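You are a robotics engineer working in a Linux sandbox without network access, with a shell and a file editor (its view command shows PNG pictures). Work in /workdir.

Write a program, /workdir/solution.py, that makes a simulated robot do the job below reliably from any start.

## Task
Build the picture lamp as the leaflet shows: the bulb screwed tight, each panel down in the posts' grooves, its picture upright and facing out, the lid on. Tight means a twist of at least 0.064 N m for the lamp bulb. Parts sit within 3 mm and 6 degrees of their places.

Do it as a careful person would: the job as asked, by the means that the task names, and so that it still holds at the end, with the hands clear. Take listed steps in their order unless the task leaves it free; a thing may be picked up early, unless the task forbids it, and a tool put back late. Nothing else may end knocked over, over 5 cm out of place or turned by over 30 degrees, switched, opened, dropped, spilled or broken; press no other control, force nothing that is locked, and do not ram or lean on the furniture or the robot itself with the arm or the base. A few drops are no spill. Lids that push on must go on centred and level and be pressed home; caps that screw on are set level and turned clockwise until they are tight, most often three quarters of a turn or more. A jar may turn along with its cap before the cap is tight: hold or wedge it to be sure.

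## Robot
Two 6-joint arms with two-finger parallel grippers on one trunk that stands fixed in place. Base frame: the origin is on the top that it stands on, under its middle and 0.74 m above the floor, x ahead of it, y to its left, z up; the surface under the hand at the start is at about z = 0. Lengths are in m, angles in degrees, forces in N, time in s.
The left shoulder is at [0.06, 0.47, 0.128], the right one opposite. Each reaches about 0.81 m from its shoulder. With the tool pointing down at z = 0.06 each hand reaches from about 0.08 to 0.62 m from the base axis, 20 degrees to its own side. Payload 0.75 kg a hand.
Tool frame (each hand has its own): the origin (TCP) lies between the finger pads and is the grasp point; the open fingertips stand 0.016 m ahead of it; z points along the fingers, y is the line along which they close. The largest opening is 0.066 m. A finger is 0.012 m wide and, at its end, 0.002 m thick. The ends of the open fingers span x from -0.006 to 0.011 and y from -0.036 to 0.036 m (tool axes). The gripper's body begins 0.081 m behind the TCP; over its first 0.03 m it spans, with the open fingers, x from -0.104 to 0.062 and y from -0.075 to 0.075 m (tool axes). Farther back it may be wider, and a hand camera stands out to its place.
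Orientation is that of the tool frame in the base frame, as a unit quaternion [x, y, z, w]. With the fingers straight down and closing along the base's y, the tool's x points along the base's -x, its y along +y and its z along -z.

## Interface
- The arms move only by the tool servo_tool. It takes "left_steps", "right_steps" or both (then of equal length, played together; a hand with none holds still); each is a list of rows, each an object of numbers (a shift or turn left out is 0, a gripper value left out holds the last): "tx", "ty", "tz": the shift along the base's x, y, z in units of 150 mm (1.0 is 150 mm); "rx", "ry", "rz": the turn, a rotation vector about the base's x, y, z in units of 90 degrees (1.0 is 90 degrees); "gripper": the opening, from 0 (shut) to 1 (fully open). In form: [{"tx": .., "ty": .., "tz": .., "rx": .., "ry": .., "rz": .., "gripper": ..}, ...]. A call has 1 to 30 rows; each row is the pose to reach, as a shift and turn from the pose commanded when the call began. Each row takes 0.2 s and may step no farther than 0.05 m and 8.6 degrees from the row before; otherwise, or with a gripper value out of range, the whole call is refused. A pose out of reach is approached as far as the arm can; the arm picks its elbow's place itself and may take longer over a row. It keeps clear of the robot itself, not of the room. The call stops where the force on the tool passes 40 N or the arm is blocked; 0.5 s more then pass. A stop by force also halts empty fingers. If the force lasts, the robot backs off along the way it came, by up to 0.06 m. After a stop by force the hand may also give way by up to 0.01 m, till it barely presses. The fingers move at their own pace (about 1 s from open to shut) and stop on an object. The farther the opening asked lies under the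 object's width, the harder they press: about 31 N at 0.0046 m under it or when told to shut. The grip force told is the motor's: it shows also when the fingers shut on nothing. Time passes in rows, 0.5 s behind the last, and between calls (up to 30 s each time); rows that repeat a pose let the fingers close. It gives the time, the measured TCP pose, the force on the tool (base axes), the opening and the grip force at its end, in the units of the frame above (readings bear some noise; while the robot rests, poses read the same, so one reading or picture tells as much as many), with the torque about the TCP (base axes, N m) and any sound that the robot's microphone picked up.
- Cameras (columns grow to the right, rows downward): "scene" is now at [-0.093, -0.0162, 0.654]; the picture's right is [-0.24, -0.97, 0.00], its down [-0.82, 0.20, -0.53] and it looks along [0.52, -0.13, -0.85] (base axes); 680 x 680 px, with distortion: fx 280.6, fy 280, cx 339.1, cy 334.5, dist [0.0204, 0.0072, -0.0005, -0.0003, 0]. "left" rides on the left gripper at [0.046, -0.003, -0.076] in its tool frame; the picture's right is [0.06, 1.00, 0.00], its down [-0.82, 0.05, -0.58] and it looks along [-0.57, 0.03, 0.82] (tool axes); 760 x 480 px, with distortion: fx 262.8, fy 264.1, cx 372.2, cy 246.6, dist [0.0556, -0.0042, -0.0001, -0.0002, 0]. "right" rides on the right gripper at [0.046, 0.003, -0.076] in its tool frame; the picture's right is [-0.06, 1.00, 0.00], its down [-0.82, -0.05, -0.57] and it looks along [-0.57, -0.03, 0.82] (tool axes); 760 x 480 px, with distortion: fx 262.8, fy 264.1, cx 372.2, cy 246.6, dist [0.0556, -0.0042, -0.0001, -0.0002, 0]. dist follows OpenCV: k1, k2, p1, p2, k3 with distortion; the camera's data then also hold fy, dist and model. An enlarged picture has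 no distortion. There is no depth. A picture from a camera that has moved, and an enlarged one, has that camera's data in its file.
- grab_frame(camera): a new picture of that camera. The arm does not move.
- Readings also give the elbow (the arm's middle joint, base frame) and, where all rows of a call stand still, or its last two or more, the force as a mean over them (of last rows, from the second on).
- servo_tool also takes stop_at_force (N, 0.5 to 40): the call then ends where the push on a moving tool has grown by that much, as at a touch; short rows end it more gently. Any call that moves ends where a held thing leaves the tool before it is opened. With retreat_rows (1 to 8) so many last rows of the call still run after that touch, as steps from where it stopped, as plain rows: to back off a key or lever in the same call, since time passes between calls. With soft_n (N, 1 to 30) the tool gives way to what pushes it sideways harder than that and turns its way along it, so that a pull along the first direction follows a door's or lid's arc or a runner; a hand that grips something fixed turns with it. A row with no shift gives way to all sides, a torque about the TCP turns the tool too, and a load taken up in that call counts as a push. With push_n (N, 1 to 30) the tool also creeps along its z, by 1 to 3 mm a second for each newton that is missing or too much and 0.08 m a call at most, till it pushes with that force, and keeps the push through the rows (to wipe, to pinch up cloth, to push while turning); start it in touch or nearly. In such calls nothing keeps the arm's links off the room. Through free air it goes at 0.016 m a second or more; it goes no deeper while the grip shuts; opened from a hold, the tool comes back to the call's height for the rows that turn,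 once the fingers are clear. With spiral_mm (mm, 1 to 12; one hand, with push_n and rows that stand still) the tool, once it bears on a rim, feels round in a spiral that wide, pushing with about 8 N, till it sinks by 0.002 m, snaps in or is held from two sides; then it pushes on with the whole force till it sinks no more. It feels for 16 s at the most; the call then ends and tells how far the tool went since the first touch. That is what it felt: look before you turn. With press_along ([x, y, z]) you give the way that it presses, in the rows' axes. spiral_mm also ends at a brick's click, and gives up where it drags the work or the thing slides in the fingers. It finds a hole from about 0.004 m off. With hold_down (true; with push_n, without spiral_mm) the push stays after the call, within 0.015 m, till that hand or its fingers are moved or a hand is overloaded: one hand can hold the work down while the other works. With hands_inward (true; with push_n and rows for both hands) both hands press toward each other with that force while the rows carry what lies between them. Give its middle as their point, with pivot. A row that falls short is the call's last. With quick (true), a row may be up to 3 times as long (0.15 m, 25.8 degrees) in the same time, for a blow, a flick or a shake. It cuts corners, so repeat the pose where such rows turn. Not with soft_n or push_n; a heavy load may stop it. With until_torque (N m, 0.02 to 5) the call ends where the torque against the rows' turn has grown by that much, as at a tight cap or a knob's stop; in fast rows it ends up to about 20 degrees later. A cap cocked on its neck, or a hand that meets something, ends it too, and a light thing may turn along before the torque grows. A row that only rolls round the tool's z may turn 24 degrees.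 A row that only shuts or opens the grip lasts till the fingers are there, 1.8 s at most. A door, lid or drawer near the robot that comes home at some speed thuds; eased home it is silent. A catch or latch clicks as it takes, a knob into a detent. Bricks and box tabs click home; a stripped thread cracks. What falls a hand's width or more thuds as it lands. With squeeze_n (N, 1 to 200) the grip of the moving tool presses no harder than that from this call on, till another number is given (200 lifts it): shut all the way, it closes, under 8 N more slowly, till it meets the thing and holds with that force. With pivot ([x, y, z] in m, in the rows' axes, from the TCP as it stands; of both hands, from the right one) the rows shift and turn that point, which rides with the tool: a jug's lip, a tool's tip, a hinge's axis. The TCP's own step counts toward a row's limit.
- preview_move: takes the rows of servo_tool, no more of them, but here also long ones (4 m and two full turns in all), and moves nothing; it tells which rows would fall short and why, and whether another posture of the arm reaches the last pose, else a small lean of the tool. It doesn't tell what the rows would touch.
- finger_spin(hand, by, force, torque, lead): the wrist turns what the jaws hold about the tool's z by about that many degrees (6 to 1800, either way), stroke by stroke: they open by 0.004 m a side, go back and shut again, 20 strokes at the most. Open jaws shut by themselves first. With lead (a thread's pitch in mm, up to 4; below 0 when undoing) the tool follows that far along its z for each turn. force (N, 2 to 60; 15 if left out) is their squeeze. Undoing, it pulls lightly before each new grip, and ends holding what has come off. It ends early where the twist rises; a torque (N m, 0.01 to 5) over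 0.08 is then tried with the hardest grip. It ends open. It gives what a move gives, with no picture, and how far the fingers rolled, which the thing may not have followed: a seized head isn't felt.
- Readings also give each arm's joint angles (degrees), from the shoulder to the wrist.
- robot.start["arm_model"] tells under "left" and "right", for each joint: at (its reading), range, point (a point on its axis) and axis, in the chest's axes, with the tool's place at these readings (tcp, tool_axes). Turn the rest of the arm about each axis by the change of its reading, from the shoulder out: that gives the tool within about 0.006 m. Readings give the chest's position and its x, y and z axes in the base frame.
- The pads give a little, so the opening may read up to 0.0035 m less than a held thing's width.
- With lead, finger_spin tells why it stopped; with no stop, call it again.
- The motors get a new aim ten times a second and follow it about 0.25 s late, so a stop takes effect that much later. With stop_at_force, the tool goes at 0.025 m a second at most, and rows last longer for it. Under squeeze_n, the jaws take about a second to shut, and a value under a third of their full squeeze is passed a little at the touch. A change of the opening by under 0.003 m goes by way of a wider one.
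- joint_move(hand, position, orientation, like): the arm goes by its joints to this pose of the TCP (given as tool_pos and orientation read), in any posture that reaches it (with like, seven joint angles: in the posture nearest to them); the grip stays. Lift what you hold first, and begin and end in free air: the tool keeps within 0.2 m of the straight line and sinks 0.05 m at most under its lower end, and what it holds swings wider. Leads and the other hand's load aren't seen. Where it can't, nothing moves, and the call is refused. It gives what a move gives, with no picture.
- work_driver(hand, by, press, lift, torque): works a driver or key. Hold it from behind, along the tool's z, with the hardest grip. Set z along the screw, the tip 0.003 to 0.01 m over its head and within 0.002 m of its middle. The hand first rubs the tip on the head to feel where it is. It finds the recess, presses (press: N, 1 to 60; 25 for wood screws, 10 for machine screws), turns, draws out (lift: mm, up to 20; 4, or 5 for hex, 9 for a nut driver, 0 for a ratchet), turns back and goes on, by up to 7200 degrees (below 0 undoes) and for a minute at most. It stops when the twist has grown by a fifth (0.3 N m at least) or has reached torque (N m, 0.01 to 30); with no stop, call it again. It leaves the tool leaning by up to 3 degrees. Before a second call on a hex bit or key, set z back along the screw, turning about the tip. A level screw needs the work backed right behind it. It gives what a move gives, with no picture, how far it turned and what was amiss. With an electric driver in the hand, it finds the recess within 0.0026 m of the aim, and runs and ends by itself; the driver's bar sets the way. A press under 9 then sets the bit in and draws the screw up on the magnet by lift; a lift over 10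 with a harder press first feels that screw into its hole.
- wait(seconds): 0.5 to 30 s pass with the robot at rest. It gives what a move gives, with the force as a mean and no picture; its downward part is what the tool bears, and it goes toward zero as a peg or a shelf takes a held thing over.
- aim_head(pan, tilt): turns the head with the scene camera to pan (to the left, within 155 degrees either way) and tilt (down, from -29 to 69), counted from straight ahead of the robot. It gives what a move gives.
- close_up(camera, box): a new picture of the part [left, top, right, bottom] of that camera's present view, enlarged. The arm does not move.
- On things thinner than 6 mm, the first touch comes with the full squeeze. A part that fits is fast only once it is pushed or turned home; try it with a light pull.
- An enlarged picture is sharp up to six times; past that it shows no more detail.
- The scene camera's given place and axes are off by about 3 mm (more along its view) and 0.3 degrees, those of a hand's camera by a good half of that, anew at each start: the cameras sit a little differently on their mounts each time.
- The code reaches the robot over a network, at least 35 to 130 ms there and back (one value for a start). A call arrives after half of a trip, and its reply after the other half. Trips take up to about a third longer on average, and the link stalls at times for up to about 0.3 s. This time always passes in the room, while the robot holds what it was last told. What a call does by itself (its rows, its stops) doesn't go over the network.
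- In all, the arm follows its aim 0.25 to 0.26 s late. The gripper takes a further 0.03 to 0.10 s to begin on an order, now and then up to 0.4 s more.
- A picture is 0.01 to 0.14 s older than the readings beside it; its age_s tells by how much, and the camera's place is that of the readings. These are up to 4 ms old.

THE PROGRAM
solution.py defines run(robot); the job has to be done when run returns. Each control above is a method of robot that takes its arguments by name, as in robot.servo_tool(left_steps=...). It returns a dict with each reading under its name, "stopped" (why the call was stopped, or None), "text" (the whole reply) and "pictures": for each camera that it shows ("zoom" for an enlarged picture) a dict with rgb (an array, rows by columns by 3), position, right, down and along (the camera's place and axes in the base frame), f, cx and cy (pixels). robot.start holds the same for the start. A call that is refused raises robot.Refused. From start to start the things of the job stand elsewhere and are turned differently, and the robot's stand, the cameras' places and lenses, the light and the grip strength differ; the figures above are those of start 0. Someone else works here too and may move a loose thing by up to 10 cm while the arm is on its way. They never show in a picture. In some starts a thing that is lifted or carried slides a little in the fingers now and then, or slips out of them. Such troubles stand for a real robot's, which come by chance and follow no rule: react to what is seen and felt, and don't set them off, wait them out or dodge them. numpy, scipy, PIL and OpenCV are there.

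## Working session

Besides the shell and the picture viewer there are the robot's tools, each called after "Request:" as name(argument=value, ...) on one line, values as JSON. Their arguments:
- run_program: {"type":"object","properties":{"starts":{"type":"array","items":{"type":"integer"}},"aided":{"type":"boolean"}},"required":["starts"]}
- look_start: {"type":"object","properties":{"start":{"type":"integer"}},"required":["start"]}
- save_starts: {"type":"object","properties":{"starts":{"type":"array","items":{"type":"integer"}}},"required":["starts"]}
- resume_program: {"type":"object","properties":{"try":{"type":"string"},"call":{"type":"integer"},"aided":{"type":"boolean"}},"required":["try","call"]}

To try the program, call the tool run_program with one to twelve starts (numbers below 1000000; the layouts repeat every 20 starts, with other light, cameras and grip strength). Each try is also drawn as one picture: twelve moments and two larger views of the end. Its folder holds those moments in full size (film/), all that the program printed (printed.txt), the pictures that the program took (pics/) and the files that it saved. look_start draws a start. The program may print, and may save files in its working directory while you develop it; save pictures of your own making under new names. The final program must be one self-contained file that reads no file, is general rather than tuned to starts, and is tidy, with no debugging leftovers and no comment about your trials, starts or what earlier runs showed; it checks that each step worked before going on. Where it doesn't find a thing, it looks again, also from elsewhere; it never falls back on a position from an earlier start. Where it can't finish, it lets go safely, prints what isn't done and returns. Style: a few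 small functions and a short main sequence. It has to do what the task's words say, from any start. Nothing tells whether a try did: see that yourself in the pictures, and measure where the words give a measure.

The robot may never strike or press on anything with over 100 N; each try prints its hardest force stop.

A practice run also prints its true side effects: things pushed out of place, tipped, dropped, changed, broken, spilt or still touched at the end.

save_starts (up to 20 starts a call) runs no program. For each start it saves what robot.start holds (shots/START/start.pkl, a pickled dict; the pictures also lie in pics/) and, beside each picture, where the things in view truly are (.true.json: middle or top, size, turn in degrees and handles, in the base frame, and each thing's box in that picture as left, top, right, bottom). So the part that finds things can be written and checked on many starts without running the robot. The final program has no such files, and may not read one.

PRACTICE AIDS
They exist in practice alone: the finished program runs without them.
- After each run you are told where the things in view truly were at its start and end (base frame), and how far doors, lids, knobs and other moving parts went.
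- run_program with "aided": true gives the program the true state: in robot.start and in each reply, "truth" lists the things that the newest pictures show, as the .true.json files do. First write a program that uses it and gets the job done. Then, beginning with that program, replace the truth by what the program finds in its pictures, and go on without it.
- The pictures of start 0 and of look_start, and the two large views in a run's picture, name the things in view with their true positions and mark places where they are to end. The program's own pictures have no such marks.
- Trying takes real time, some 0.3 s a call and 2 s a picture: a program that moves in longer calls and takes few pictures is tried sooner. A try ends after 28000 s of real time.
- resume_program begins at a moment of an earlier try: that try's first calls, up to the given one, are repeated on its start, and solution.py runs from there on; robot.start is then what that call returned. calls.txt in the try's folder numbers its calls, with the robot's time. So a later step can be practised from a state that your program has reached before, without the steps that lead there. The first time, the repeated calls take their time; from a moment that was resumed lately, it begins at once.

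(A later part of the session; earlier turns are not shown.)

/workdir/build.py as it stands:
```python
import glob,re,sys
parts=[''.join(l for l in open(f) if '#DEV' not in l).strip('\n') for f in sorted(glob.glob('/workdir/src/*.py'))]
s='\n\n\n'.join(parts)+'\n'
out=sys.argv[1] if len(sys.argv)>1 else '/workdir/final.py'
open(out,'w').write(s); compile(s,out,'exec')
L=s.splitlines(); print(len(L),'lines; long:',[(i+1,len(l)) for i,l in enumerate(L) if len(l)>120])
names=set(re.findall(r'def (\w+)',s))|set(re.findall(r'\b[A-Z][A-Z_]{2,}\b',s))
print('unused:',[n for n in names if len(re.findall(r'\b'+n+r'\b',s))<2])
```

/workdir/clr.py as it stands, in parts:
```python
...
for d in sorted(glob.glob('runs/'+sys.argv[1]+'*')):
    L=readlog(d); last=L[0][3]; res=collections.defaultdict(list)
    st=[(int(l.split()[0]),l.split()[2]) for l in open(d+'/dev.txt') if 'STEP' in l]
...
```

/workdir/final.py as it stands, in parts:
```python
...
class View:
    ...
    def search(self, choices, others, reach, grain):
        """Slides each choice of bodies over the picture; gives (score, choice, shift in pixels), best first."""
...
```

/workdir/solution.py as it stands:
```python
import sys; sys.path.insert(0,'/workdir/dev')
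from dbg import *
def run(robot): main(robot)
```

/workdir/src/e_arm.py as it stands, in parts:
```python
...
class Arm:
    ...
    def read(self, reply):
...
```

Request:
run_program(starts=[205,65,72,52,78,60,66,83], aided=true)

```text
start 205: the program ran to its end; ended at 792 s after 439 calls; force stops 0; side effects: none; picture: runs/030_start205/film.png
truly, at the start (base frame, m): lamp base middle [0.246, -0.073, 0.022], turned 162.0 degrees; corner post middle [0.24, -0.182, 0.053], turned 90.0 degrees; corner post middle [0.24, -0.229, 0.053], turned 90.0 degrees; corner post middle [0.24, -0.276, 0.053], turned 0.0 degrees; corner post middle [0.24, -0.323, 0.053], turned -90.0 degrees; white picture panel middle [0.371, 0.06, 0.044], turned -90.0 degrees; yellow picture panel middle [0.241, 0.165, 0.044], turned -90.0 degrees; blue picture panel middle [0.241, 0.06, 0.044], turned -90.0 degrees; green picture panel middle [0.371, 0.165, 0.044], turned -90.0 degrees; lamp lid middle [0.405, -0.283, 0.021], turned 162.0 degrees; lamp bulb middle [0.288, -0.389, 0.033], turned -160.0 degrees; wiring chart middle [0.47, -0.496, 0.098], turned 0.0 degrees; leaflet middle [0.598, -0.141, 0.133], turned -92.0 degrees; sun gear middle [0.32, 0.395, 0.028], turned -90.0 degrees
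truly, at the end (base frame, m): lamp base middle [0.156, -0.006, 0.022], turned 119.0 degrees; corner post middle [0.172, 0.048, 0.062], turned 29.0 degrees; corner post middle [0.102, 0.01, 0.062], turned 119.0 degrees; corner post middle [0.21, -0.022, 0.062], turned -62.0 degrees; corner post middle [0.14, -0.06, 0.062], turned -151.0 degrees; white picture panel middle [0.137, 0.031, 0.067], turned -152.0 degrees; yellow picture panel middle [0.119, -0.026, 0.067], turned -61.0 degrees; blue picture panel middle [0.176, -0.042, 0.067], turned 28.0 degrees; green picture panel middle [0.192, 0.014, 0.067], turned 118.0 degrees; lamp lid middle [0.156, -0.005, 0.123], turned 118.0 degrees; lamp bulb middle [0.156, -0.006, 0.06], turned 64.0 degrees; shaft cap middle [0.24, 0.405, 0.006], turned 0.0 degrees; sun gear middle [0.32, 0.395, 0.028], turned -90.0 degrees; planet gear middle [0.298, 0.459, 0.009], turned -68.0 degrees; planet gear middle [0.232, 0.479, 0.009], turned -68.0 degrees; gearbox crank middle [0.41, 0.4, 0.016], turned -20.0 degrees
434 built
439 JUDGE 10 seen; bad [] order True

start 65: the program ran to its end; ended at 753 s after 414 calls; force stops 0; side effects: none; picture: runs/030_start65/film.png
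truly, at the start (base frame, m): lamp base middle [0.246, -0.073, 0.022], turned 162.0 degrees; corner post middle [0.24, -0.182, 0.053], turned 90.0 degrees; corner post middle [0.24, -0.229, 0.053], turned 90.0 degrees; corner post middle [0.24, -0.276, 0.053], turned 0.0 degrees; corner post middle [0.24, -0.323, 0.053], turned -90.0 degrees; white picture panel middle [0.371, 0.06, 0.044], turned -90.0 degrees; yellow picture panel middle [0.241, 0.165, 0.044], turned -90.0 degrees; blue picture panel middle [0.241, 0.06, 0.044], turned -90.0 degrees; green picture panel middle [0.371, 0.165, 0.044], turned -90.0 degrees; lamp lid middle [0.405, -0.283, 0.021], turned 162.0 degrees; lamp bulb middle [0.288, -0.389, 0.033], turned -160.0 degrees; middle carrier middle [0.383, 0.482, 0.02], turned -70.0 degrees; gearbox crank middle [0.41, 0.4, 0.016], turned -20.0 degrees; thumb nut middle [0.475, 0.495, 0.009], turned 0.0 degrees; sun gear middle [0.32, 0.395, 0.028], turned -90.0 degrees; output carrier middle [0.368, 0.6, 0.03], turned -90.0 degrees
truly, at the end (base frame, m): lamp base middle [0.163, -0.004, 0.022], turned 105.0 degrees; corner post middle [0.114, 0.024, 0.062], turned 105.0 degrees; corner post middle [0.212, -0.032, 0.062], turned -75.0 degrees; corner post middle [0.135, -0.053, 0.062], turned -165.0 degrees; yellow picture panel middle [0.123, -0.014, 0.067], turned -75.0 degrees; blue picture panel middle [0.174, -0.044, 0.067], turned 15.0 degrees; green picture panel middle [0.202, 0.007, 0.067], turned 105.0 degrees; lamp lid middle [0.163, -0.003, 0.123], turned 105.0 degrees; shaft cap middle [0.24, 0.405, 0.006], turned 0.0 degrees; sun gear middle [0.32, 0.395, 0.028], turned -90.0 degrees; planet gear middle [0.232, 0.479,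 0.009], turned -68.0 degrees; planet gear middle [0.298, 0.459, 0.009], turned -68.0 degrees; gearbox crank middle [0.41, 0.4, 0.016], turned -20.0 degrees; planet gear middle [0.298, 0.527, 0.009], turned -79.0 degrees; middle carrier middle [0.383, 0.482, 0.02], turned -70.0 degrees; planet gear middle [0.232, 0.547, 0.009], turned -79.0 degrees
409 built
414 JUDGE 9 seen; bad [] order True

start 72: the program ran to its end; ended at 719 s after 416 calls; force stops 0; side effects: none; picture: runs/030_start72/film.png
truly, at the start (base frame, m): lamp base middle [0.316, -0.09, 0.022], turned 6.0 degrees; corner post middle [0.19, -0.182, 0.053], turned 90.0 degrees; corner post middle [0.19, -0.229, 0.053], turned 90.0 degrees; corner post middle [0.19, -0.276, 0.053], turned 0.0 degrees; corner post middle [0.19, -0.323, 0.053], turned -90.0 degrees; white picture panel middle [0.321, 0.06, 0.044], turned -90.0 degrees; yellow picture panel middle [0.191, 0.165, 0.044], turned -90.0 degrees; blue picture panel middle [0.191, 0.06, 0.044], turned -90.0 degrees; green picture panel middle [0.321, 0.165, 0.044], turned -90.0 degrees; lamp lid middle [0.081, -0.222, 0.021], turned -144.0 degrees; lamp bulb middle [0.154, -0.098, 0.033], turned -167.0 degrees; leaflet middle [0.545, -0.125, 0.133], turned -96.0 degrees; wiring chart middle [0.42, -0.496, 0.098], turned 0.0 degrees; sun gear middle [0.27, 0.395, 0.028], turned -90.0 degrees
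truly, at the end (base frame, m): lamp base middle [0.258, -0.04, 0.022], turned 25.0 degrees; corner post middle [0.277, 0.013, 0.062], turned 25.0 degrees; corner post middle [0.205, -0.021, 0.062], turned 115.0 degrees; corner post middle [0.312, -0.059, 0.062], turned -65.0 degrees; corner post middle [0.239, -0.093, 0.062], turned -154.0 degrees; white picture panel middle [0.241, -0.002, 0.067], turned -155.0 degrees; yellow picture panel middle [0.221, -0.057, 0.067], turned -64.0 degrees; blue picture panel middle [0.276, -0.077, 0.067], turned 25.0 degrees; green picture panel middle [0.296, -0.022, 0.067], turned 115.0 degrees; lamp lid middle [0.259, -0.039, 0.123], turned -155.0 degrees; sun gear middle [0.27, 0.395, 0.028], turned -90.0 degrees; shaft cap middle [0.19, 0.405, 0.006], turned 0.0 degrees; planet gear middle [0.248, 0.459, 0.009], turned -68.0 degrees; planet gear middle [0.182, 0.479, 0.009], turned -68.0 degrees; gearbox crank middle [0.36, 0.4, 0.016], turned -20.0 degrees; middle carrier middle [0.333, 0.482, 0.02], turned -70.0 degrees
411 built
416 JUDGE 9 seen; bad [] order True

start 52: the program ran to its end; ended at 812 s after 471 calls; force stops 0; side effects: none; picture: runs/030_start52/film.png
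truly, at the start (base frame, m): lamp base middle [0.316, -0.09, 0.022], turned 6.0 degrees; corner post middle [0.19, -0.182, 0.053], turned 90.0 degrees; corner post middle [0.19, -0.229, 0.053], turned 90.0 degrees; corner post middle [0.19, -0.276, 0.053], turned 0.0 degrees; corner post middle [0.19, -0.323, 0.053], turned -90.0 degrees; white picture panel middle [0.321, 0.06, 0.044], turned -90.0 degrees; yellow picture panel middle [0.191, 0.165, 0.044], turned -90.0 degrees; blue picture panel middle [0.191, 0.06, 0.044], turned -90.0 degrees; green picture panel middle [0.321, 0.165, 0.044], turned -90.0 degrees; lamp lid middle [0.081, -0.222, 0.021], turned -144.0 degrees; lamp bulb middle [0.154, -0.098, 0.033], turned -167.0 degrees; leaflet middle [0.545, -0.125, 0.133], turned -96.0 degrees; wiring chart middle [0.42, -0.496, 0.098], turned 0.0 degrees; sun gear middle [0.27, 0.395, 0.028], turned -90.0 degrees; gearbox crank middle [0.36, 0.4, 0.016], turned -20.0 degrees
truly, at the end (base frame, m): lamp base middle [0.265, -0.036, 0.022], turned 30.0 degrees; corner post middle [0.28, 0.019, 0.062], turned 30.0 degrees; corner post middle [0.21, -0.021, 0.062], turned 119.0 degrees; corner post middle [0.319, -0.051, 0.062], turned -61.0 degrees; corner post middle [0.25, -0.09, 0.062], turned -151.0 degrees; white picture panel middle [0.244, 0.0, 0.067], turned -150.0 degrees; yellow picture panel middle [0.229, -0.056, 0.067], turned -61.0 degrees; blue picture panel middle [0.285, -0.072, 0.067], turned 29.0 degrees; green picture panel middle [0.301, -0.016, 0.067], turned 119.0 degrees; lamp lid middle [0.264, -0.036, 0.123], turned -150.0 degrees; sun gear middle [0.27, 0.395, 0.028], turned -90.0 degrees; shaft cap middle [0.19, 0.405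, 0.006], turned 0.0 degrees; planet gear middle [0.248, 0.459, 0.009], turned -68.0 degrees; planet gear middle [0.182, 0.479, 0.009], turned -68.0 degrees; gearbox crank middle [0.36, 0.4, 0.016], turned -20.0 degrees; middle carrier middle [0.333, 0.482, 0.02], turned -70.0 degrees
419 Trouble: the lid is not where it was expected
466 built
471 JUDGE 8 seen; bad [] order True

start 78: the program ran to its end; ended at 835 s after 427 calls; force stops 0; side effects: none; picture: runs/030_start78/film.png
truly, at the start (base frame, m): lamp base middle [0.382, -0.182, 0.022], turned -74.0 degrees; corner post middle [0.24, -0.032, 0.053], turned 90.0 degrees; corner post middle [0.24, -0.079, 0.053], turned 90.0 degrees; corner post middle [0.24, -0.126, 0.053], turned 0.0 degrees; corner post middle [0.24, -0.173, 0.053], turned -90.0 degrees; white picture panel middle [0.371, 0.21, 0.044], turned -90.0 degrees; yellow picture panel middle [0.241, 0.315, 0.044], turned -90.0 degrees; blue picture panel middle [0.241, 0.21, 0.044], turned -90.0 degrees; green picture panel middle [0.371, 0.315, 0.044], turned -90.0 degrees; lamp lid middle [0.108, 0.109, 0.021], turned 174.0 degrees; lamp bulb middle [0.323, -0.01, 0.033], turned -58.0 degrees; leaflet middle [0.533, 0.181, 0.133], turned -84.0 degrees; wiring chart middle [0.47, -0.346, 0.098], turned 0.0 degrees
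truly, at the end (base frame, m): lamp base middle [0.149, -0.03, 0.022], turned 71.0 degrees; corner post middle [0.124, 0.021, 0.062], turned 71.0 degrees; corner post middle [0.2, -0.005, 0.062], turned -19.0 degrees; corner post middle [0.099, -0.056, 0.062], turned 161.0 degrees; corner post middle [0.174, -0.081, 0.062], turned -108.0 degrees; white picture panel middle [0.163, 0.009, 0.067], turned 161.0 degrees; yellow picture panel middle [0.11, -0.017, 0.067], turned -108.0 degrees; blue picture panel middle [0.136, -0.07, 0.067], turned -19.0 degrees; green picture panel middle [0.189, -0.044, 0.067], turned 71.0 degrees; lamp lid middle [0.15, -0.031, 0.123], turned -109.0 degrees; lamp bulb middle [0.149, -0.03, 0.06], turned 96.0 degrees; wiring chart middle [0.47, -0.346, 0.098], turned 0.0 degrees; sun gear middle [0.32, 0.545, 0.028], turned -90.0 degrees; shaft cap middle [0.24, 0.555, 0.006], turned 0.0 degrees; leaflet middle [0.533, 0.181, 0.133], turned -84.0 degrees; gearbox crank middle [0.41, 0.55, 0.016], turned -20.0 degrees
422 built
427 JUDGE 9 seen; bad [] order True

start 60: the program ran to its end; ended at 744 s after 417 calls; force stops 0; side effects: none; picture: runs/030_start60/film.png
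truly, at the start (base frame, m): lamp base middle [0.173, -0.069, 0.022], turned 137.0 degrees; corner post middle [0.24, -0.182, 0.053], turned 90.0 degrees; corner post middle [0.24, -0.229, 0.053], turned 90.0 degrees; corner post middle [0.24, -0.276, 0.053], turned 0.0 degrees; corner post middle [0.24, -0.323, 0.053], turned -90.0 degrees; white picture panel middle [0.371, 0.06, 0.044], turned -90.0 degrees; yellow picture panel middle [0.241, 0.165, 0.044], turned -90.0 degrees; blue picture panel middle [0.241, 0.06, 0.044], turned -90.0 degrees; green picture panel middle [0.371, 0.165, 0.044], turned -90.0 degrees; lamp lid middle [0.367, -0.341, 0.021], turned -120.0 degrees; lamp bulb middle [0.333, -0.193, 0.033], turned -163.0 degrees; leaflet middle [0.554, -0.013, 0.133], turned -86.0 degrees; wiring chart middle [0.47, -0.496, 0.098], turned 0.0 degrees; sun gear middle [0.32, 0.395, 0.028], turned -90.0 degrees; gearbox crank middle [0.41, 0.4, 0.016], turned -20.0 degrees; shaft cap middle [0.24, 0.405, 0.006], turned 0.0 degrees
truly, at the end (base frame, m): lamp base middle [0.154, -0.002, 0.022], turned 116.0 degrees; corner post middle [0.1, 0.017, 0.062], turned 116.0 degrees; corner post middle [0.207, -0.02, 0.062], turned -64.0 degrees; corner post middle [0.135, -0.055, 0.062], turned -154.0 degrees; white picture panel middle [0.135, 0.035, 0.067], turned -154.0 degrees; yellow picture panel middle [0.116, -0.02, 0.067], turned -64.0 degrees; blue picture panel middle [0.172, -0.039, 0.067], turned 26.0 degrees; green picture panel middle [0.191, 0.016, 0.067], turned 116.0 degrees; lamp lid middle [0.153, -0.002, 0.123], turned -154.0 degrees; lamp bulb middle [0.154, -0.002, 0.06], turned -151.0 degrees; shaft cap middle [0.24, 0.405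, 0.006], turned 0.0 degrees; sun gear middle [0.32, 0.395, 0.028], turned -90.0 degrees; planet gear middle [0.232, 0.479, 0.009], turned -68.0 degrees; planet gear middle [0.298, 0.459, 0.009], turned -68.0 degrees; gearbox crank middle [0.41, 0.4, 0.016], turned -20.0 degrees; planet gear middle [0.298, 0.527, 0.009], turned -79.0 degrees
412 built
417 JUDGE 10 seen; bad [] order True

start 66: the program ran to its end; ended at 776 s after 422 calls; force stops 0; side effects: none; picture: runs/030_start66/film.png
truly, at the start (base frame, m): lamp base middle [0.07, 0.17, 0.022], turned -117.0 degrees; corner post middle [0.24, 0.068, 0.053], turned 90.0 degrees; corner post middle [0.24, 0.021, 0.053], turned 90.0 degrees; corner post middle [0.24, -0.026, 0.053], turned 0.0 degrees; corner post middle [0.24, -0.073, 0.053], turned -90.0 degrees; white picture panel middle [0.371, 0.31, 0.044], turned -90.0 degrees; yellow picture panel middle [0.241, 0.415, 0.044], turned -90.0 degrees; blue picture panel middle [0.241, 0.31, 0.044], turned -90.0 degrees; green picture panel middle [0.371, 0.415, 0.044], turned -90.0 degrees; lamp lid middle [0.364, 0.072, 0.021], turned 150.0 degrees; lamp bulb middle [0.362, -0.096, 0.033], turned -101.0 degrees; wiring chart middle [0.47, -0.246, 0.098], turned 0.0 degrees; leaflet middle [0.601, 0.168, 0.133], turned -87.0 degrees; sun gear middle [0.32, 0.645, 0.028], turned -90.0 degrees
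truly, at the end (base frame, m): lamp base middle [0.15, -0.004, 0.022], turned 177.0 degrees; corner post middle [0.112, 0.038, 0.062], turned 87.0 degrees; corner post middle [0.192, 0.034, 0.062], turned -3.0 degrees; corner post middle [0.108, -0.042, 0.062], turned 177.0 degrees; corner post middle [0.188, -0.046, 0.062], turned -93.0 degrees; white picture panel middle [0.109, -0.002, 0.067], turned -92.0 degrees; yellow picture panel middle [0.148, -0.046, 0.067], turned -2.0 degrees; blue picture panel middle [0.192, -0.006, 0.067], turned 87.0 degrees; green picture panel middle [0.152, 0.037, 0.067], turned 177.0 degrees; lamp lid middle [0.149, -0.005, 0.123], turned 87.0 degrees; lamp bulb middle [0.15, -0.004, 0.06], turned 176.0 degrees; wiring chart middle [0.47, -0.246, 0.098], turned 0.0 degrees; sun gear middle [0.32, 0.645, 0.028], turned -90.0 degrees; shaft cap middle [0.24, 0.655, 0.006], turned 0.0 degrees
417 built
422 JUDGE 9 seen; bad [] order True

start 83: the simulator could not run this start; take another
```

```bash
cd /workdir; cat > nm.py <<'E'
# near misses
import glob,re,sys
for d in sorted(sum((glob.glob('runs/'+p+'*') for p in sys.argv[1:]),[])):
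    try: L=open(d+'/dev.txt').read().splitlines()
    except OSError: continue
    out=[]
    for l in L:
        v=re.findall(r'\[(.*?)\]',l); w=l.split()
        if 'STEP' in l: st=w[2]
        if 'check_load' in l: k='panel' if 'panel' in l else w[4]
        m=re.search(r'(f\d+) . (\w+) (.*) \d+ found ([\d.]+)',l)
        if m and float(m[4])<.62: out.append('%s %s %s %s'%m.groups())
        elif m and m[2]=='check_load' and max(map(abs,map(float,v[0].split()[:2])))>3: out.append('%s load %s'%(m[1],' '.join(v[0].split())))
        if 'entered' in l and float(v[0])>(74.5 if k=='panel' else 3): out.append('%s entered %s %s'%(w[0],k,v[0]))
        if 'pressed' in l and float(v[0])>2.5: out.append('%s pressed %s %s'%(w[0],k,v[0]))
        if 'swung [' in l and abs(float(v[0].split()[0]))>1: out.append('%s swung %s'%(w[0],v[0]))
        if 'seated' in l:
            x=list(map(float,v[0].split()))
            if abs(x[2])>2.8 or max(map(abs,x[3:5]))>(1.6 if st=='12' else 3): out.append('%s seated s%s %s'%(w[0],st,' '.join(v[0].split())))
        if 'pick' in l and (float(l.split('cost')[1].split()[0])>3 or abs(int(l.split('lean')[1].split()[0]))>(0 if 'panel' in l else 12)): out.append(' '.join(l.split('[')[0].split()))
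        if '!!' in l and 'Trouble' in l: out.append(l[:60])
    print(d[5:],' | '.join(out))
E
python nm.py 030; sed -i "s/^    L=readlog(d); last/    if not glob.glob(d+'\/dev.txt'): continue\n    L=readlog(d); last/" clr.py; OMP_NUM_THREADS=1 python clr.py 030
```

```text
030_start205 39 pick bulb right cost 7.4 lean 22 | 168 entered post 9.5 | 186 pick post right cost 3.7 lean 12
030_start52 f016 sight_lamp base 0.61 | 267 entered post 6.9 | 320 pick yellow panel left cost 1.6 lean -12 | 380 pick green panel left cost 1.7 lean -12 | f114 locate lid 0.03 | f115 locate lid 0.04 | f116 locate lid 0.04 | 419 !! Trouble: the lid is not where it was expected
030_start60 172 entered post 3.8 | 294 pressed panel 5.1 | 295 pressed panel 5.1 | f091 locate green panel 0.53
030_start65 40 pick bulb right cost 7.5 lean 22 | 285 pressed panel 3.3 | 286 pressed panel 3.4 | f088 locate green panel 0.57
030_start66 f011 locate bulb 0.59 | f012 locate bulb 0.53
030_start72 293 pick yellow panel left cost 1.6 lean -12 | 354 pick green panel left cost 1.7 lean -12
030_start78 f031 locate post 0.58 | f032 locate post 0.61 | 331 pick blue panel left cost 2.0 lean -12 | 356 pressed panel 4.3 | 357 pressed panel 4.3
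205 wiri -1 43 r4/9 s2 | pole 15 200 r6/12 s5 | leaf 50 414 r6/10 s12 |
52 wiri 26 252 r4/5 s7 | leaf 66 27 r6/10 s1 | pole 55 45 r6/9 s2 |
60 leaf 59 364 l6/9 s11 | wiri 13 252 r0/5 s7 | pole 17 191 r12/16 s5 |
65 pole 17 308 l0/5 s9 |
66 wiri 20 59 r2/6 s2 | pole 6 288 l0/5 s8 | leaf 85 395 l6/10 s12 |
72 wiri 37 231 r12/15 s7 | leaf 66 28 r6/10 s1 | pole 57 45 r0/9 s2 |
78 wiri 21 29 r0/2 s1 | leaf 45 370 l6/10 s11 | pole 17 317 l0/5 s9 |
```

```bash
cd /workdir && python build.py solution.py && wc solution.py && python -c "import ast;ast.parse(open('solution.py').read())" && grep -n "open(\|#DEV\|truth\|import " solution.py
```

```text
1428 lines; long: []
unused: ['BORDER_TRANSPARENT', 'INTER_NEAREST', 'CHAIN_APPROX_SIMPLE', 'BORDER_REPLICATE', 'MORPH_OPEN', 'INTER_CUBIC', 'WAIST', 'INTER_AREA', 'RETR_EXTERNAL']
 1428  8847 72460 solution.py
7:import collections
8:import contextlib
9:import copy
10:import functools
11:import itertools
13:import cv2
14:import numpy as np
15:from scipy.spatial import ConvexHull
16:from scipy.spatial.transform import Rotation
474:    """One arm: its kinematics, the lag of its soft joints, and how far its readings are from the truth."""
```

```bash
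cd /workdir && sed -n 1,520p solution.py
```

```text
"""Builds the picture lamp: the bulb, four posts, four picture panels and the lid.

Every part is found by fitting its outline to the pictures. The same fits tell where the hands truly
are and how a part sits in the fingers, so each part is lined up by sight and checked afterwards.
Poses are 4 x 4 matrices in the robot's base frame; lengths are in m and angles in radians.
"""
import collections
import contextlib
import copy
import functools
import itertools

import cv2
import numpy as np
from scipy.spatial import ConvexHull
from scipy.spatial.transform import Rotation

MM, DEG = 0.001, np.pi / 180
QUARTER = np.pi / 2


class Trouble(Exception):
    """A step did not work."""


class Missing(Trouble):
    """A thing does not show where it was expected."""


# ---------------------------------------------------------------- poses

def shift(x=0.0, y=0.0, z=0.0):
    pose = np.eye(4)
    pose[:3, 3] = x, y, z
    return pose


def turn(x=0.0, y=0.0, z=0.0):
    pose = np.eye(4)
    pose[:3, :3] = cv2.Rodrigues(np.array([x, y, z], float))[0]
    return pose


def inverse(pose):
    return np.linalg.inv(pose)


def motion(six):
    """The pose made of a shift and a rotation vector."""
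    return shift(*six[:3]) @ turn(*six[3:])


def about(frame, six):
    """The motion six, given in the frame's axes and about its origin, as one in the base frame."""
    return frame @ motion(six) @ inverse(frame)


def six_of(pose):
    return np.r_[pose[:3, 3], Rotation.from_matrix(pose[:3, :3]).as_rotvec()]


def offset(goal, pose):
    """The shift and rotation vector, in base axes, that lead from pose to goal."""
    return np.r_[goal[:3, 3] - pose[:3, 3], six_of(goal @ inverse(pose))[3:]]


def carry(pose, points):
    return np.asarray(points) @ pose[:3, :3].T + pose[:3, 3]


def length(vectors):
    return np.linalg.norm(vectors, axis=-1)


def yaw_of(pose):
    return np.arctan2(pose[1, 0], pose[0, 0])


def tilt_of(pose):
    return np.arccos(np.clip(pose[2, 2], -1, 1))


def wrap(angle, period=2 * np.pi):
    return (angle + period / 2) % period - period / 2


def around(pose, count=4):
    return [turn(z=2 * np.pi * index / count) @ pose for index in range(count)]


def spread(mm, degrees):
    """The covariance of a pose that is uncertain by so much along and about each axis."""
    return np.diag(np.r_[np.ones(3) * mm * MM, np.ones(3) * degrees * DEG] ** 2 + 1e-14)


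def recast(doubt, frame, other):
    """A covariance that is given in the frame's axes, in those of the other frame."""
    slopes = np.array([six_of(about(inverse(other) @ frame, 1e-6 * axis)) for axis in np.eye(6)]).T / 1e-6
    return slopes @ doubt @ slopes.T


# ---------------------------------------------------------------- shapes (given in mm)

def block(xs, ys, zs):
    return np.array(list(itertools.product(xs, ys, zs)), float)


def ring(radius, z, sides=32):
    angles = np.arange(sides) * 2 * np.pi / sides
    return np.c_[radius * np.cos(angles), radius * np.sin(angles), np.full(sides, z)]


def square(half, z, x=0.0, y=0.0):
    return np.array([[x + a * half, y + b * half, z] for a, b in ((1, 1), (-1, 1), (-1, -1), (1, -1))])


def lathe(*profile):
    return np.vstack([ring(radius, z) for radius, z in profile])


class Shape:
    """Convex pieces, each given by its corners, and closed lines (points, normal) drawn on them."""

    def __init__(self, pieces, lines=()):
        self.pieces = [np.array(piece) * MM for piece in pieces]
        self.corners = np.vstack(self.pieces)
        self.planes, edges = [], []
        for piece in self.pieces:
            hull = ConvexHull(piece)
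            self.planes.append(np.unique(hull.equations.round(7), axis=0))
            normals = hull.equations[:, :3]
            for face, corner in np.ndindex(hull.neighbors.shape):
                other = hull.neighbors[face, corner]
                if other > face and normals[face] @ normals[other] < 0.99999:
                    edges.append([*piece[np.delete(hull.simplices[face], corner)], normals[face], normals[other]])
        self.sharp = [edge[2] @ edge[3] < 0.5 for edge in edges]
        for points, normal in lines:
            edges += [[a * MM, b * MM, normal, normal] for a, b in zip(points, np.roll(points, 1, axis=0))]
        self.sharp = np.r_[self.sharp, np.ones(len(edges) - len(self.sharp))] > 0
        self.edges = np.array(edges, float)

    def outline(self, eye, step):
        """Points on the edges that show from the eye, an angle of step apart, and the edges' directions."""
        start, end, first, second = self.edges.transpose(1, 0, 2)
        faces = [((eye - start) * normal).sum(1) > 0 for normal in (first, second)]
        shown = (faces[0] ^ faces[1]) | (faces[0] & self.sharp)
        start, way = start[shown], (end - start)[shown]
        sizes = length(np.cross(way, start - eye)) / length(start - eye) / length(start + way - eye)
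        marks = np.interp(np.arange(step / 2, sizes.sum() - 1e-9, step), np.cumsum([0, *sizes]), range(len(way) + 1))
        edge = marks.astype(int)
        points = start[edge] + way[edge] * (marks - edge)[:, None]
        seam = (self.distances(points) < 0.02 * MM).sum(0) > 1
        return points[~seam], (way / length(way)[:, None])[edge[~seam]]

    def distances(self, points):
        """For each piece, how far at least the points lie outside it."""
        return np.array([(points @ planes[:, :3].T + planes[:, 3]).max(1) for planes in self.planes])

    def hides(self, eye, points, margin):
        """Which points lie in or behind the shape, grown by the margin."""
        hidden = np.zeros(len(points), bool)
        for planes in self.planes:
            slope = (points - eye) @ planes[:, :3].T + 1e-12
            cut = (margin - planes[:, 3] - planes[:, :3] @ eye) / slope
            hidden |= np.where(slope < 0, cut, 0).max(1, initial=0) < np.where(slope > 0, cut, 1).min(1, initial=1)
        return hidden


class Body:
    """A shape at a pose. Where it hides other things, it is taken to be larger by its margin."""

    def __init__(self, name, shape, pose, margin=0.7 * MM):
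        self.name, self.shape, self.pose, self.margin = name, shape, pose, margin

    def at(self, pose):
        return Body(self.name, self.shape, pose, self.margin)

    def corners(self):
        return carry(self.pose, self.shape.corners)

    def middle(self):
        return carry(self.pose, (self.shape.corners.min(0) + self.shape.corners.max(0)) / 2)

    def count_in(self, bodies):
        """How many of the bodies are this one, at about this pose."""
        return sum(length(body.corners() - self.corners()).max() < 0.02 for body in bodies if body.name == self.name)


# ---------------------------------------------------------------- the kit (given in mm and degrees)

class Kind(Shape):
    """A kind of part, with its origin under its middle.

    foot: how high it stands at first; looks: the turns at which it looks different; rolls: those about its own
    axis when it has fallen over; skin, air: points that show its colour and points that do not; badge: a second
    colour and points that show it; grip, width, grips: the height at which it is held, its width there and the
    turns of the hand; play: how far it may turn in the fingers, about the tool's axes; depth: how far it sinks
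    into its seat.
    """

    def __init__(self, pieces, *, skin, air, grip, width, play, depth, looks, grips=range(0, 360, 30), rolls=(),
                 foot=0, badge=None, lines=()):
        super().__init__(pieces, lines)
        self.skin, self.air, self.badge, self.play = skin, air, badge, play
        self.grip, self.width, self.depth, self.grips = grip * MM, width * MM, depth * MM, np.radians(grips)
        self.opening = self.width + 0.018
        self.standing = [shift(z=foot * MM) @ turn(z=yaw * DEG) for yaw in looks]
        flat = shift(z=self.width / 2) @ turn(y=QUARTER) @ shift(z=-skin[:, 2].mean() * MM)
        self.lying = [turn(z=yaw * DEG) @ flat @ turn(z=roll * DEG) for yaw in range(0, 360, 4) for roll in rolls]


def chamfered(xs, ys, top_xs, top_ys):
    return np.vstack([block(xs, ys, (12, 94.2)), block(top_xs, top_ys, (96,))])


def part(name, pose, margin=0.7 * MM):
    return Body(name, PARTS[name][0], pose, margin)


UP, NOTHING = (0, 0, 1), np.zeros((0, 3))
BASE = Kind([block((-54, 54), (-54, 54), (0, 25.5)), lathe((13, 25.6), (13, 44))],
            lines=[(square(6.33, 25.5, x, y), UP) for x, y, _ in square(40, 0)] + [(ring(8.83, 44), UP)],
            skin=lathe((28, 25), (46, 25)), air=ring(88, 10), badge=("white", ring(11, 44)),
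            grip=45, width=26, play=(0.7, 2, 2), depth=0, looks=range(0, 90, 3))
BULB = Kind([lathe((3.5, 0), (6.6, 3.3), (6.6, 17.8)),
             lathe((10.4, 18), (12.5, 19.9), (12.5, 52.8), (11.15, 58.5), (7.65, 63), (1.8, 65))],
            skin=lathe((7, 30), (7, 52)), air=ring(27, 40),
            grip=47, width=24.5, play=(0.3, 1, 0), depth=8, looks=[0], rolls=[0])
POST = Kind([block((-6, 6), (-6, 6), (0, 11.9)),
             chamfered((-3, 8), (-3, 8), (-3, 6.9), (-3, 6.9)),
             chamfered((-8, -0.4), (-8, -0.4), (-8, -1.5), (-8, -1.5)),
             chamfered((-8, -3), (3.4, 8), (-8, -3), (4.5, 6.9)),
             chamfered((3.4, 8), (-8, -3), (4.5, 6.9), (-8, -3))],
            skin=block((-4, 4), (-4, 4), range(18, 97, 6)), air=lathe((19, 12), (19, 96)), foot=5,
            grip=86, width=16, play=(0.4, 1.5, 0.4), depth=12,
            looks=range(0, 360, 10), grips=range(0, 360, 90), rolls=range(0, 360, 90))
PANEL = Kind([block((-1.55, 1.55), np.linspace(-35.3, 35.3, 7), (0, 82))],  # its picture faces +x
             skin=block((0,), range(-30, 31, 10), (40, 58, 76)), air=block((0,), (-45, 45), range(40, 77, 9)), foot=3,
             grip=74, width=3, play=(0.2, 1, 0.3), depth=84, looks=range(0, 180, 6), grips=(90, 270))
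LID = Kind([block((-53, 53), (-53, 53), (0, 10.3)), lathe((10.8, 21.7), (10.8, 39.8), (8.6, 42))],
           skin=lathe((28, 16), (46, 12)), air=ring(85, 5), badge=("yellow", ring(6, 38)),
           grip=42, width=21.5, play=(0.7, 2, 2), depth=8, looks=range(0, 90, 3))

PANELS = ["white panel", "yellow panel", "blue panel", "green panel"]  # as in the leaflet, anticlockwise from above
PARTS = {"base": (BASE, "red"), "bulb": (BULB, "white"), "post": (POST, "red"), "lid": (LID, "red"),
         **{name: (PANEL, name.split()[0]) for name in PANELS}}
SEATS = {BULB: shift(z=0.036), POST: shift(0.04, 0.04, 0.0137), PANEL: shift(0.0415, 0, 0.0257), LID: shift(z=0.1017)}
TIGHT_BULB = shift(z=0.0273)

RACK = Shape([block((-9, 9), (-60, 60), (0, 22))])
TRUNK = Body("trunk", Shape([lathe((58, 0), (58, 30)), lathe(*((22, z) for z in range(30, 400, 30)))]), np.eye(4))
PALM = Shape([np.vstack([block((-30, 30), (-75, 75), (-81, -150)), block((-104, 62), (-25, 25), (-81, -150))]),
              block((25, 70), (-25, 25), (-60, -110))])
FINGER = Shape([np.vstack([block((-0.9, 8.3), (0, 0.6), (17,)), block((-13.5, 32.3), (0,), (-58,)),
                           block((-10, 24.8), (25,), (-58,))])],
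               [(np.array([[4.6, 0, -6.6], [1.2, 0, -24], [4.6, 0, -6.6], [9.3, 0, -24]]), (0, -1, 0))])


# ---------------------------------------------------------------- fitting shapes to pictures

EDGE_WEIGHT = 0.3  # of one edge point, per square pixel
# found: the share of the edge points that show; weakest: that share across the direction in which it is least.
Fit = collections.namedtuple("Fit", "move six knowledge points found weakest")
# Logarithms of red and blue over green, and a quarter of that of the brightness, less those of the table.
COLOURS = {"table": (0, 0, -0.03), "red": (0.55, 0.1, -0.15), "white": (-0.16, 0.28, 0.03),
           "grey": (-0.22, 0.33, -0.25), "yellow": (-0.04, -0.42, -0.06), "blue": (-0.45, 0.52, -0.07),
           "green": (-0.48, -0.12, -0.07)}


def wood_tint(tints):
    return np.median(tints[tints[..., 0] - tints[..., 1] > 0.3], axis=0)


def camera_pose(picture):
    pose = shift(*picture["position"])
    pose[:3, :3] = Rotation.from_matrix(np.c_[picture["right"], picture["down"], picture["along"]]).as_matrix()
    return pose


class View:
    """A picture without distortion, with the pose of its camera."""

    def __init__(self, picture):
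        self.pose = camera_pose(picture)
        self.focal = np.array([picture["f"], picture.get("fy", picture["f"])])
        self.centre = np.array([picture["cx"], picture["cy"]])
        self.rgb = np.ascontiguousarray(picture["rgb"], np.uint8)
        if picture.get("dist") is not None:
            lens = np.array([[self.focal[0], 0, self.centre[0]], [0, self.focal[1], self.centre[1]], [0, 0, 1]])
            self.rgb = cv2.undistort(self.rgb, lens, np.array(picture["dist"], float))
        self.size = np.array(self.rgb.shape[1::-1])
        self.tones = np.log(cv2.GaussianBlur(self.rgb.astype(np.float32), (0, 0), 0.8) + 40)
        self.wanted = np.ones(self.rgb.shape[:2], np.float32)

    def tints(self):
        red, green, blue = np.log(cv2.blur(self.rgb, (3, 3)).astype(np.float32) + 10).transpose(2, 0, 1)
        return np.dstack([red - green, blue - green, (red + green + blue) / 12])

    def unlikeness(self, table):
        """For each colour, how far each pixel is from it, given the tint of the table."""
        tints = self.tints() - table
        return {colour: length(tints - np.float32(tint)) for colour, tint in COLOURS.items()}

    def keep_to(self, colours, table):
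        """From now on, only edges next to one of these colours count."""
        far = self.unlikeness(table)
        near = np.min([far[colour] for colour in colours], axis=0) < np.min([*far.values()], axis=0) + 0.06
        self.wanted = cv2.dilate(np.float32(near), np.ones((9, 9)))

    def project(self, points):
        local = carry(inverse(self.pose), points)
        return local[..., :2] / np.maximum(local[..., 2:], 0.005) * self.focal + self.centre

    def crop(self, points, border):
        """The part of the view that shows the points and a border, in m, around them."""
        pixels, cut = self.project(points), copy.copy(self)
        border = 10 + border * self.focal[0] / length(points[0] - self.pose[:3, 3])
        low = np.clip(pixels.min(0) - border, 0, self.size - 40).astype(int)
        high = np.clip(pixels.max(0) + border, low + 40, self.size).astype(int)
        window = np.s_[low[1]:high[1], low[0]:high[0]]
        cut.rgb, cut.tones, cut.wanted = self.rgb[window], self.tones[window], self.wanted[window]
        cut.centre, cut.size = self.centre - low, high - low
        return cut

    def holds(self, pixels, border=3):
        return ((pixels > border) & (pixels < self.size - 1 - border)).all(-1)

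    def shows(self, points, bodies, own=None):
        """Which points are in the picture and not behind one of the bodies."""
        seen = self.holds(self.project(points))
        for body in bodies:
            local = inverse(body.pose)
            margin = -0.05 * MM if body is own else body.margin
            seen[seen] = ~body.shape.hides(carry(local, self.pose[:3, 3]), carry(local, points[seen]), margin)
        return seen

    def pixel_size(self, body):
        return length(body.middle() - self.pose[:3, 3]) / self.focal[0]

    def outline(self, bodies, others=(), step=4):
        """Visible points on the bodies' edges, about step pixels apart, and the edges' normals in the picture."""
        found = []
        for body in bodies:
            eye = carry(inverse(body.pose), self.pose[:3, 3])
            points, along = body.shape.outline(eye, step / self.focal[0])
            pair = carry(body.pose, np.stack([points, points + along * 0.1 * MM], 1))
            found.append(pair[self.shows(pair[:, 0], [*bodies, *others], body)])
        pairs = np.vstack(found)
        way = np.diff(self.project(pairs), axis=1)[:, 0]
        return pairs[:, 0], np.c_[-way[:, 1], way[:, 0]] / (length(way)[:, None] + 1e-12)

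    def edge_maps(self, scale, pad):
        """For each of 12 directions, how clearly an edge runs across it, in a picture shrunk by scale."""
        small, wanted = (cv2.resize(picture, None, fx=1 / scale, fy=1 / scale, interpolation=cv2.INTER_AREA)
                         for picture in (self.tones, self.wanted))
        across, down = (cv2.Sobel(small, cv2.CV_32F, *order) / 4 for order in ((1, 0), (0, 1)))
        total = np.sqrt((across ** 2 + down ** 2).sum(2)) + 1e-6
        maps = []
        for angle in np.arange(12) * np.pi / 12:
            share = length(across * float(np.cos(angle)) + down * float(np.sin(angle))) / total
            maps.append(cv2.GaussianBlur(wanted * share ** 12 * total ** 2 / (total ** 2 + 0.15 ** 2), (0, 0), 0.8))
        return np.pad(maps, ((0, 0), (pad, pad), (pad, pad)), constant_values=0.1)

    def search(self, choices, others, reach, grain):
        """Slides each choice of bodies over the picture; gives (score, choice, shift in pixels), best first."""
        scale = max(1.0, grain / self.pixel_size(choices[0][0]))
        pad = int(np.ceil(reach / self.pixel_size(choices[0][0]) / scale))
        maps, results = self.edge_maps(scale, pad + 1), []
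        for index, bodies in enumerate(choices):
            points, normals = self.outline(bodies, others, 2 * scale)
            pixels = np.rint((self.project(points) + 0.5) / scale + 0.5).astype(int)
            ways = np.rint(np.arctan2(normals[:, 1], normals[:, 0]) * 12 / np.pi).astype(int) % 12
            score = np.zeros((2 * pad + 1, 2 * pad + 1), np.float32)
            for way, (u, v) in zip(ways, pixels):
                score += maps[way, v:v + 2 * pad + 1, u:u + 2 * pad + 1]
            _, best, _, place = cv2.minMaxLoc(score)
            results.append((best / (len(points) + 10), index, (np.array(place) - pad) * scale))
        return sorted(results, key=lambda result: -result[0]), scale

    def edges_near(self, pixels, normals, width):
        """How far along its normal the likeliest edge lies from each pixel, and how clear it is."""
        steps = np.arange(-np.ceil(2.5 * width) - 2, np.ceil(2.5 * width) + 2.1, 0.5)
        grid = pixels[:, None] + normals[:, None] * steps[:, None]
        along = (normals[:, ::-1] * [1, -1])[:, None]
        profile = sum(cv2.remap(self.tones, (grid + side * along).astype(np.float32), None, cv2.INTER_CUBIC,
                                borderMode=cv2.BORDER_REPLICATE) for side in (-3, -1.5, 0, 1.5, 3)) / 5
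        slope = length(profile[:, 2:] - profile[:, :-2])
        before, here, after = slope[:, :-2], slope[:, 1:-1], slope[:, 2:]
        places = steps[2:-2] + 0.25 * (before - after) / np.minimum(before - 2 * here + after, -1e-9)
        clear = np.where((here > before) & (here >= after), here ** 2 / (here ** 2 + 0.03 ** 2), 0)
        clear *= cv2.remap(self.wanted, np.float32(grid[:, 2:-2]), None, cv2.INTER_NEAREST)
        best = np.arange(len(pixels)), (clear * here ** 0.3 * np.exp(-0.5 * (steps[2:-2] / width) ** 2)).argmax(1)
        return np.where(clear[best] > 0, places[best], 0), clear[best]

    def slopes(self, points, frame):
        """How the points' pixels change with a small motion of the frame that carries them."""
        steps = [frame @ motion(1e-5 * axis) @ inverse(frame) for axis in np.eye(6)]
        return np.stack([self.project(carry(step, points)) - self.project(points) for step in steps], -1) / 1e-5

    def slid(self, bodies, frame, doubt, six, slide):
        """The likeliest motion, from six on, that shifts the bodies' picture by slide pixels."""
        middle = np.mean([body.middle() for body in bodies], axis=0)
        aim = self.project(carry(about(frame, six), middle)) + slide
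        for _ in range(3):
            point = carry(about(frame, six), middle)
            slopes = self.slopes(point, frame @ shift(*six[:3]))
            six = six + doubt @ slopes.T @ inverse(slopes @ doubt @ slopes.T) @ (aim - self.project(point))
        return six

    def refine(self, bodies, others, frame, doubt, six, width):
        """Moves the bodies together, from six on, till their edges lie on those of the picture."""
        prior = inverse(doubt)
        for near in np.geomspace(max(width, 1.5), 1.5, 8).tolist() + [1.5] * 2:
            move = about(frame, six)
            points, normals = self.outline([body.at(move @ body.pose) for body in bodies], others)
            if len(points) < 15:
                return Fit(np.eye(4), np.zeros(6), np.zeros((6, 6)), 0, 0.0, 0.0)
            miss, clear = self.edges_near(self.project(points), normals, near)
            weight = clear / (1 + (miss / near) ** 2 / (0.25 if near < 2 else 1)) ** 2 * EDGE_WEIGHT
            slopes = np.einsum("na,nak->nk", normals, self.slopes(points, frame @ shift(*six[:3])))
            knowledge, pull = slopes.T * weight @ slopes, prior * (near / 1.5) ** 2
            six = six + np.linalg.solve(knowledge + pull, slopes.T @ (weight * miss) - pull @ six)
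        found = clear * np.exp(-0.5 * miss ** 2)
        weakest = np.linalg.eigvals(inverse(normals.T @ normals + np.eye(2)) @ (normals.T * found @ normals)).real.min()
        return Fit(about(frame, six), six, knowledge, len(points), found.sum() / (len(points) + 5), weakest)

    def fit(self, bodies, others, frame, doubt, reach, tries=16):
        """Finds the bodies within reach of their poses; the motion and its doubt are in the frame's axes."""
        guesses = np.random.default_rng(0).multivariate_normal(np.zeros(6), doubt, tries // 2)
        guesses = np.vstack([np.zeros(6), guesses, -guesses])
        guesses = [self.slid(bodies, frame, doubt, six, self.slide_back(bodies, frame, six)) for six in guesses]
        choices = [[body.at(about(frame, six) @ body.pose) for body in bodies] for six in guesses]
        ranking, scale = self.search(choices, others, reach, max(0.8 * MM, reach / 20))
        picked = ranking[:2]
        for entry in ranking:
            if len(picked) < 3 + tries // 30 and all(length(entry[2] - other[2]) > 2 * scale for other in picked):
                picked.append(entry)
        starts = [self.slid(bodies, frame, doubt, guesses[index], slide) for _, index, slide in picked]
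        starts.append(np.zeros(6))
        fits = [self.refine(bodies, others, frame, doubt, six, wide * scale) for six in starts for wide in (1, 2.5)]
        return max(fits, key=lambda fit: fit.found + 0.1 * fit.weakest - 0.003 * fit.six @ inverse(doubt) @ fit.six)

    def match(self, choices, reach, others=()):
        """The first body of the best of these choices, moved onto the picture's edges, and the share of edges found."""
        view = self.crop(np.vstack([body.corners() for bodies in choices for body in bodies]), reach)
        ranking, scale = view.search(choices, others, reach, 1.2 * MM)
        doubt, results = spread([20, 20, 2], [1, 1, 4]), []
        for _, index, slide in ranking[:8]:
            bodies, frame = choices[index], shift(*choices[index][0].pose[:3, 3])
            six = view.slid(bodies, frame, doubt, np.zeros(6), slide)
            fit = view.refine(bodies, others, frame, doubt, six, 2 * scale)
            results.append((bodies[0].at(fit.move @ bodies[0].pose), fit.found))
        return max(results, key=lambda result: result[1])

    def slide_back(self, bodies, frame, six):
        middle = np.mean([body.middle() for body in bodies], axis=0)
        return self.project(middle) - self.project(carry(about(frame, six), middle))


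# ---------------------------------------------------------------- the arms

UPPER_ARM, FOREARM, HAND = np.array([0.05955, 0, 0.3]), 0.3, 0.1997
BEND = np.arctan2(UPPER_ARM[0], UPPER_ARM[2])
WIDEST = 0.066
OVER_PARTS, OVER_CARDS = 0.14, 0.225
DOWN = turn(y=np.pi)
WAIST, SHOULDER, ELBOW, TWIST, WRIST, ROLL = range(6)
ROW_KEYS = ("tx", "ty", "tz", "rx", "ry", "rz")
ROW_UNITS = np.array([0.15] * 3 + [QUARTER] * 3)
LOCAL_ERROR = spread(1.2, 0.25)


class Arm:
    """One arm: its kinematics, the lag of its soft joints, and how far its readings are from the truth."""

    def __init__(self, robot, side):
        self.robot, self.side = robot, side
        model = robot.start["arm_model"][side]
        self.shoulder = np.add(model["point"][1], robot.start["chest position"]).round(3)
        self.limits = np.radians(model["range"])[[0, 1, 3, 4, 5, 6]]
        self.home = shift(0.22, 0.7 * self.shoulder[1], 0.31) @ DOWN
        # Offsets of the six joints, an error of the arm's stand and a last error that holds only nearby.
        self.errors, self.doubt = np.zeros(18), np.zeros((18, 18))
        self.doubt[:6, :6] = np.diag(np.radians([1.3, 0.8, 0.8, 2.5, 2, 2.5]) ** 2)
        self.doubt[6:12, 6:12], self.doubt[12:, 12:] = spread([7, 7, 3], [0.15, 0.15, 0.5]), LOCAL_ERROR
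        self.joints, self.aim, self.way, self.gap = None, None, np.zeros(6), None
        self.held, self.source, self.sighted, self.obstacles = None, None, False, TRUNK.corners()
        self.read(robot.start)
        self.lens = View(robot.start["pictures"][side])
        self.mount, self.table = inverse(self.forward(self.joints)) @ self.lens.pose, wood_tint(self.lens.tints())
        fit = self.lens.fit(self.fingers(), [], self.lens.pose, spread(2, 0.1), 6 * MM, tries=40)
        self.mount = inverse(self.pose()) @ inverse(fit.move) @ self.lens.pose

    def forward(self, joints):
        waist, shoulder, elbow, twist, wrist, roll = joints
        return (shift(*self.shoulder) @ turn(z=waist) @ turn(y=shoulder) @ shift(*UPPER_ARM)
                @ turn(y=elbow - QUARTER) @ shift(FOREARM) @ turn(twist) @ turn(y=wrist) @ turn(roll)
                @ shift(HAND) @ turn(y=QUARTER))

    def backward(self, pose):
        """The joint angles at which the tool reads as this pose; not numbers if it is out of reach."""
        x, y, z = pose[:3, 3] - HAND * pose[:3, 2] - self.shoulder
        upper, span = length(UPPER_ARM), length([x, y, z])
        if not 0.05 < span < upper + FOREARM:
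            return np.full(6, np.nan)
        waist = np.arctan2(y, x)
        elbow = np.arccos((span ** 2 - upper ** 2 - FOREARM ** 2) / (2 * upper * FOREARM)) + BEND
        shoulder = np.arccos(z / span) - np.arccos((span ** 2 + upper ** 2 - FOREARM ** 2) / (2 * span * upper)) - BEND
        rest = inverse(turn(z=waist) @ turn(y=shoulder + elbow - QUARTER)) @ pose @ turn(y=-QUARTER)
        return np.array([waist, shoulder, elbow, np.arctan2(rest[1, 0], -rest[2, 0]),
                         np.arccos(np.clip(rest[0, 0], -1, 1)), np.arctan2(rest[0, 1], rest[0, 2])])

    def pose(self, joints=None, errors=None):
        """Where the tool truly is at these readings."""
        joints = self.joints if joints is None else joints
        errors = self.errors if errors is None else errors
        return motion(errors[6:12]) @ self.forward(joints + errors[:6]) @ motion(errors[12:])

    def joints_for(self, pose):
        errors = self.errors
```

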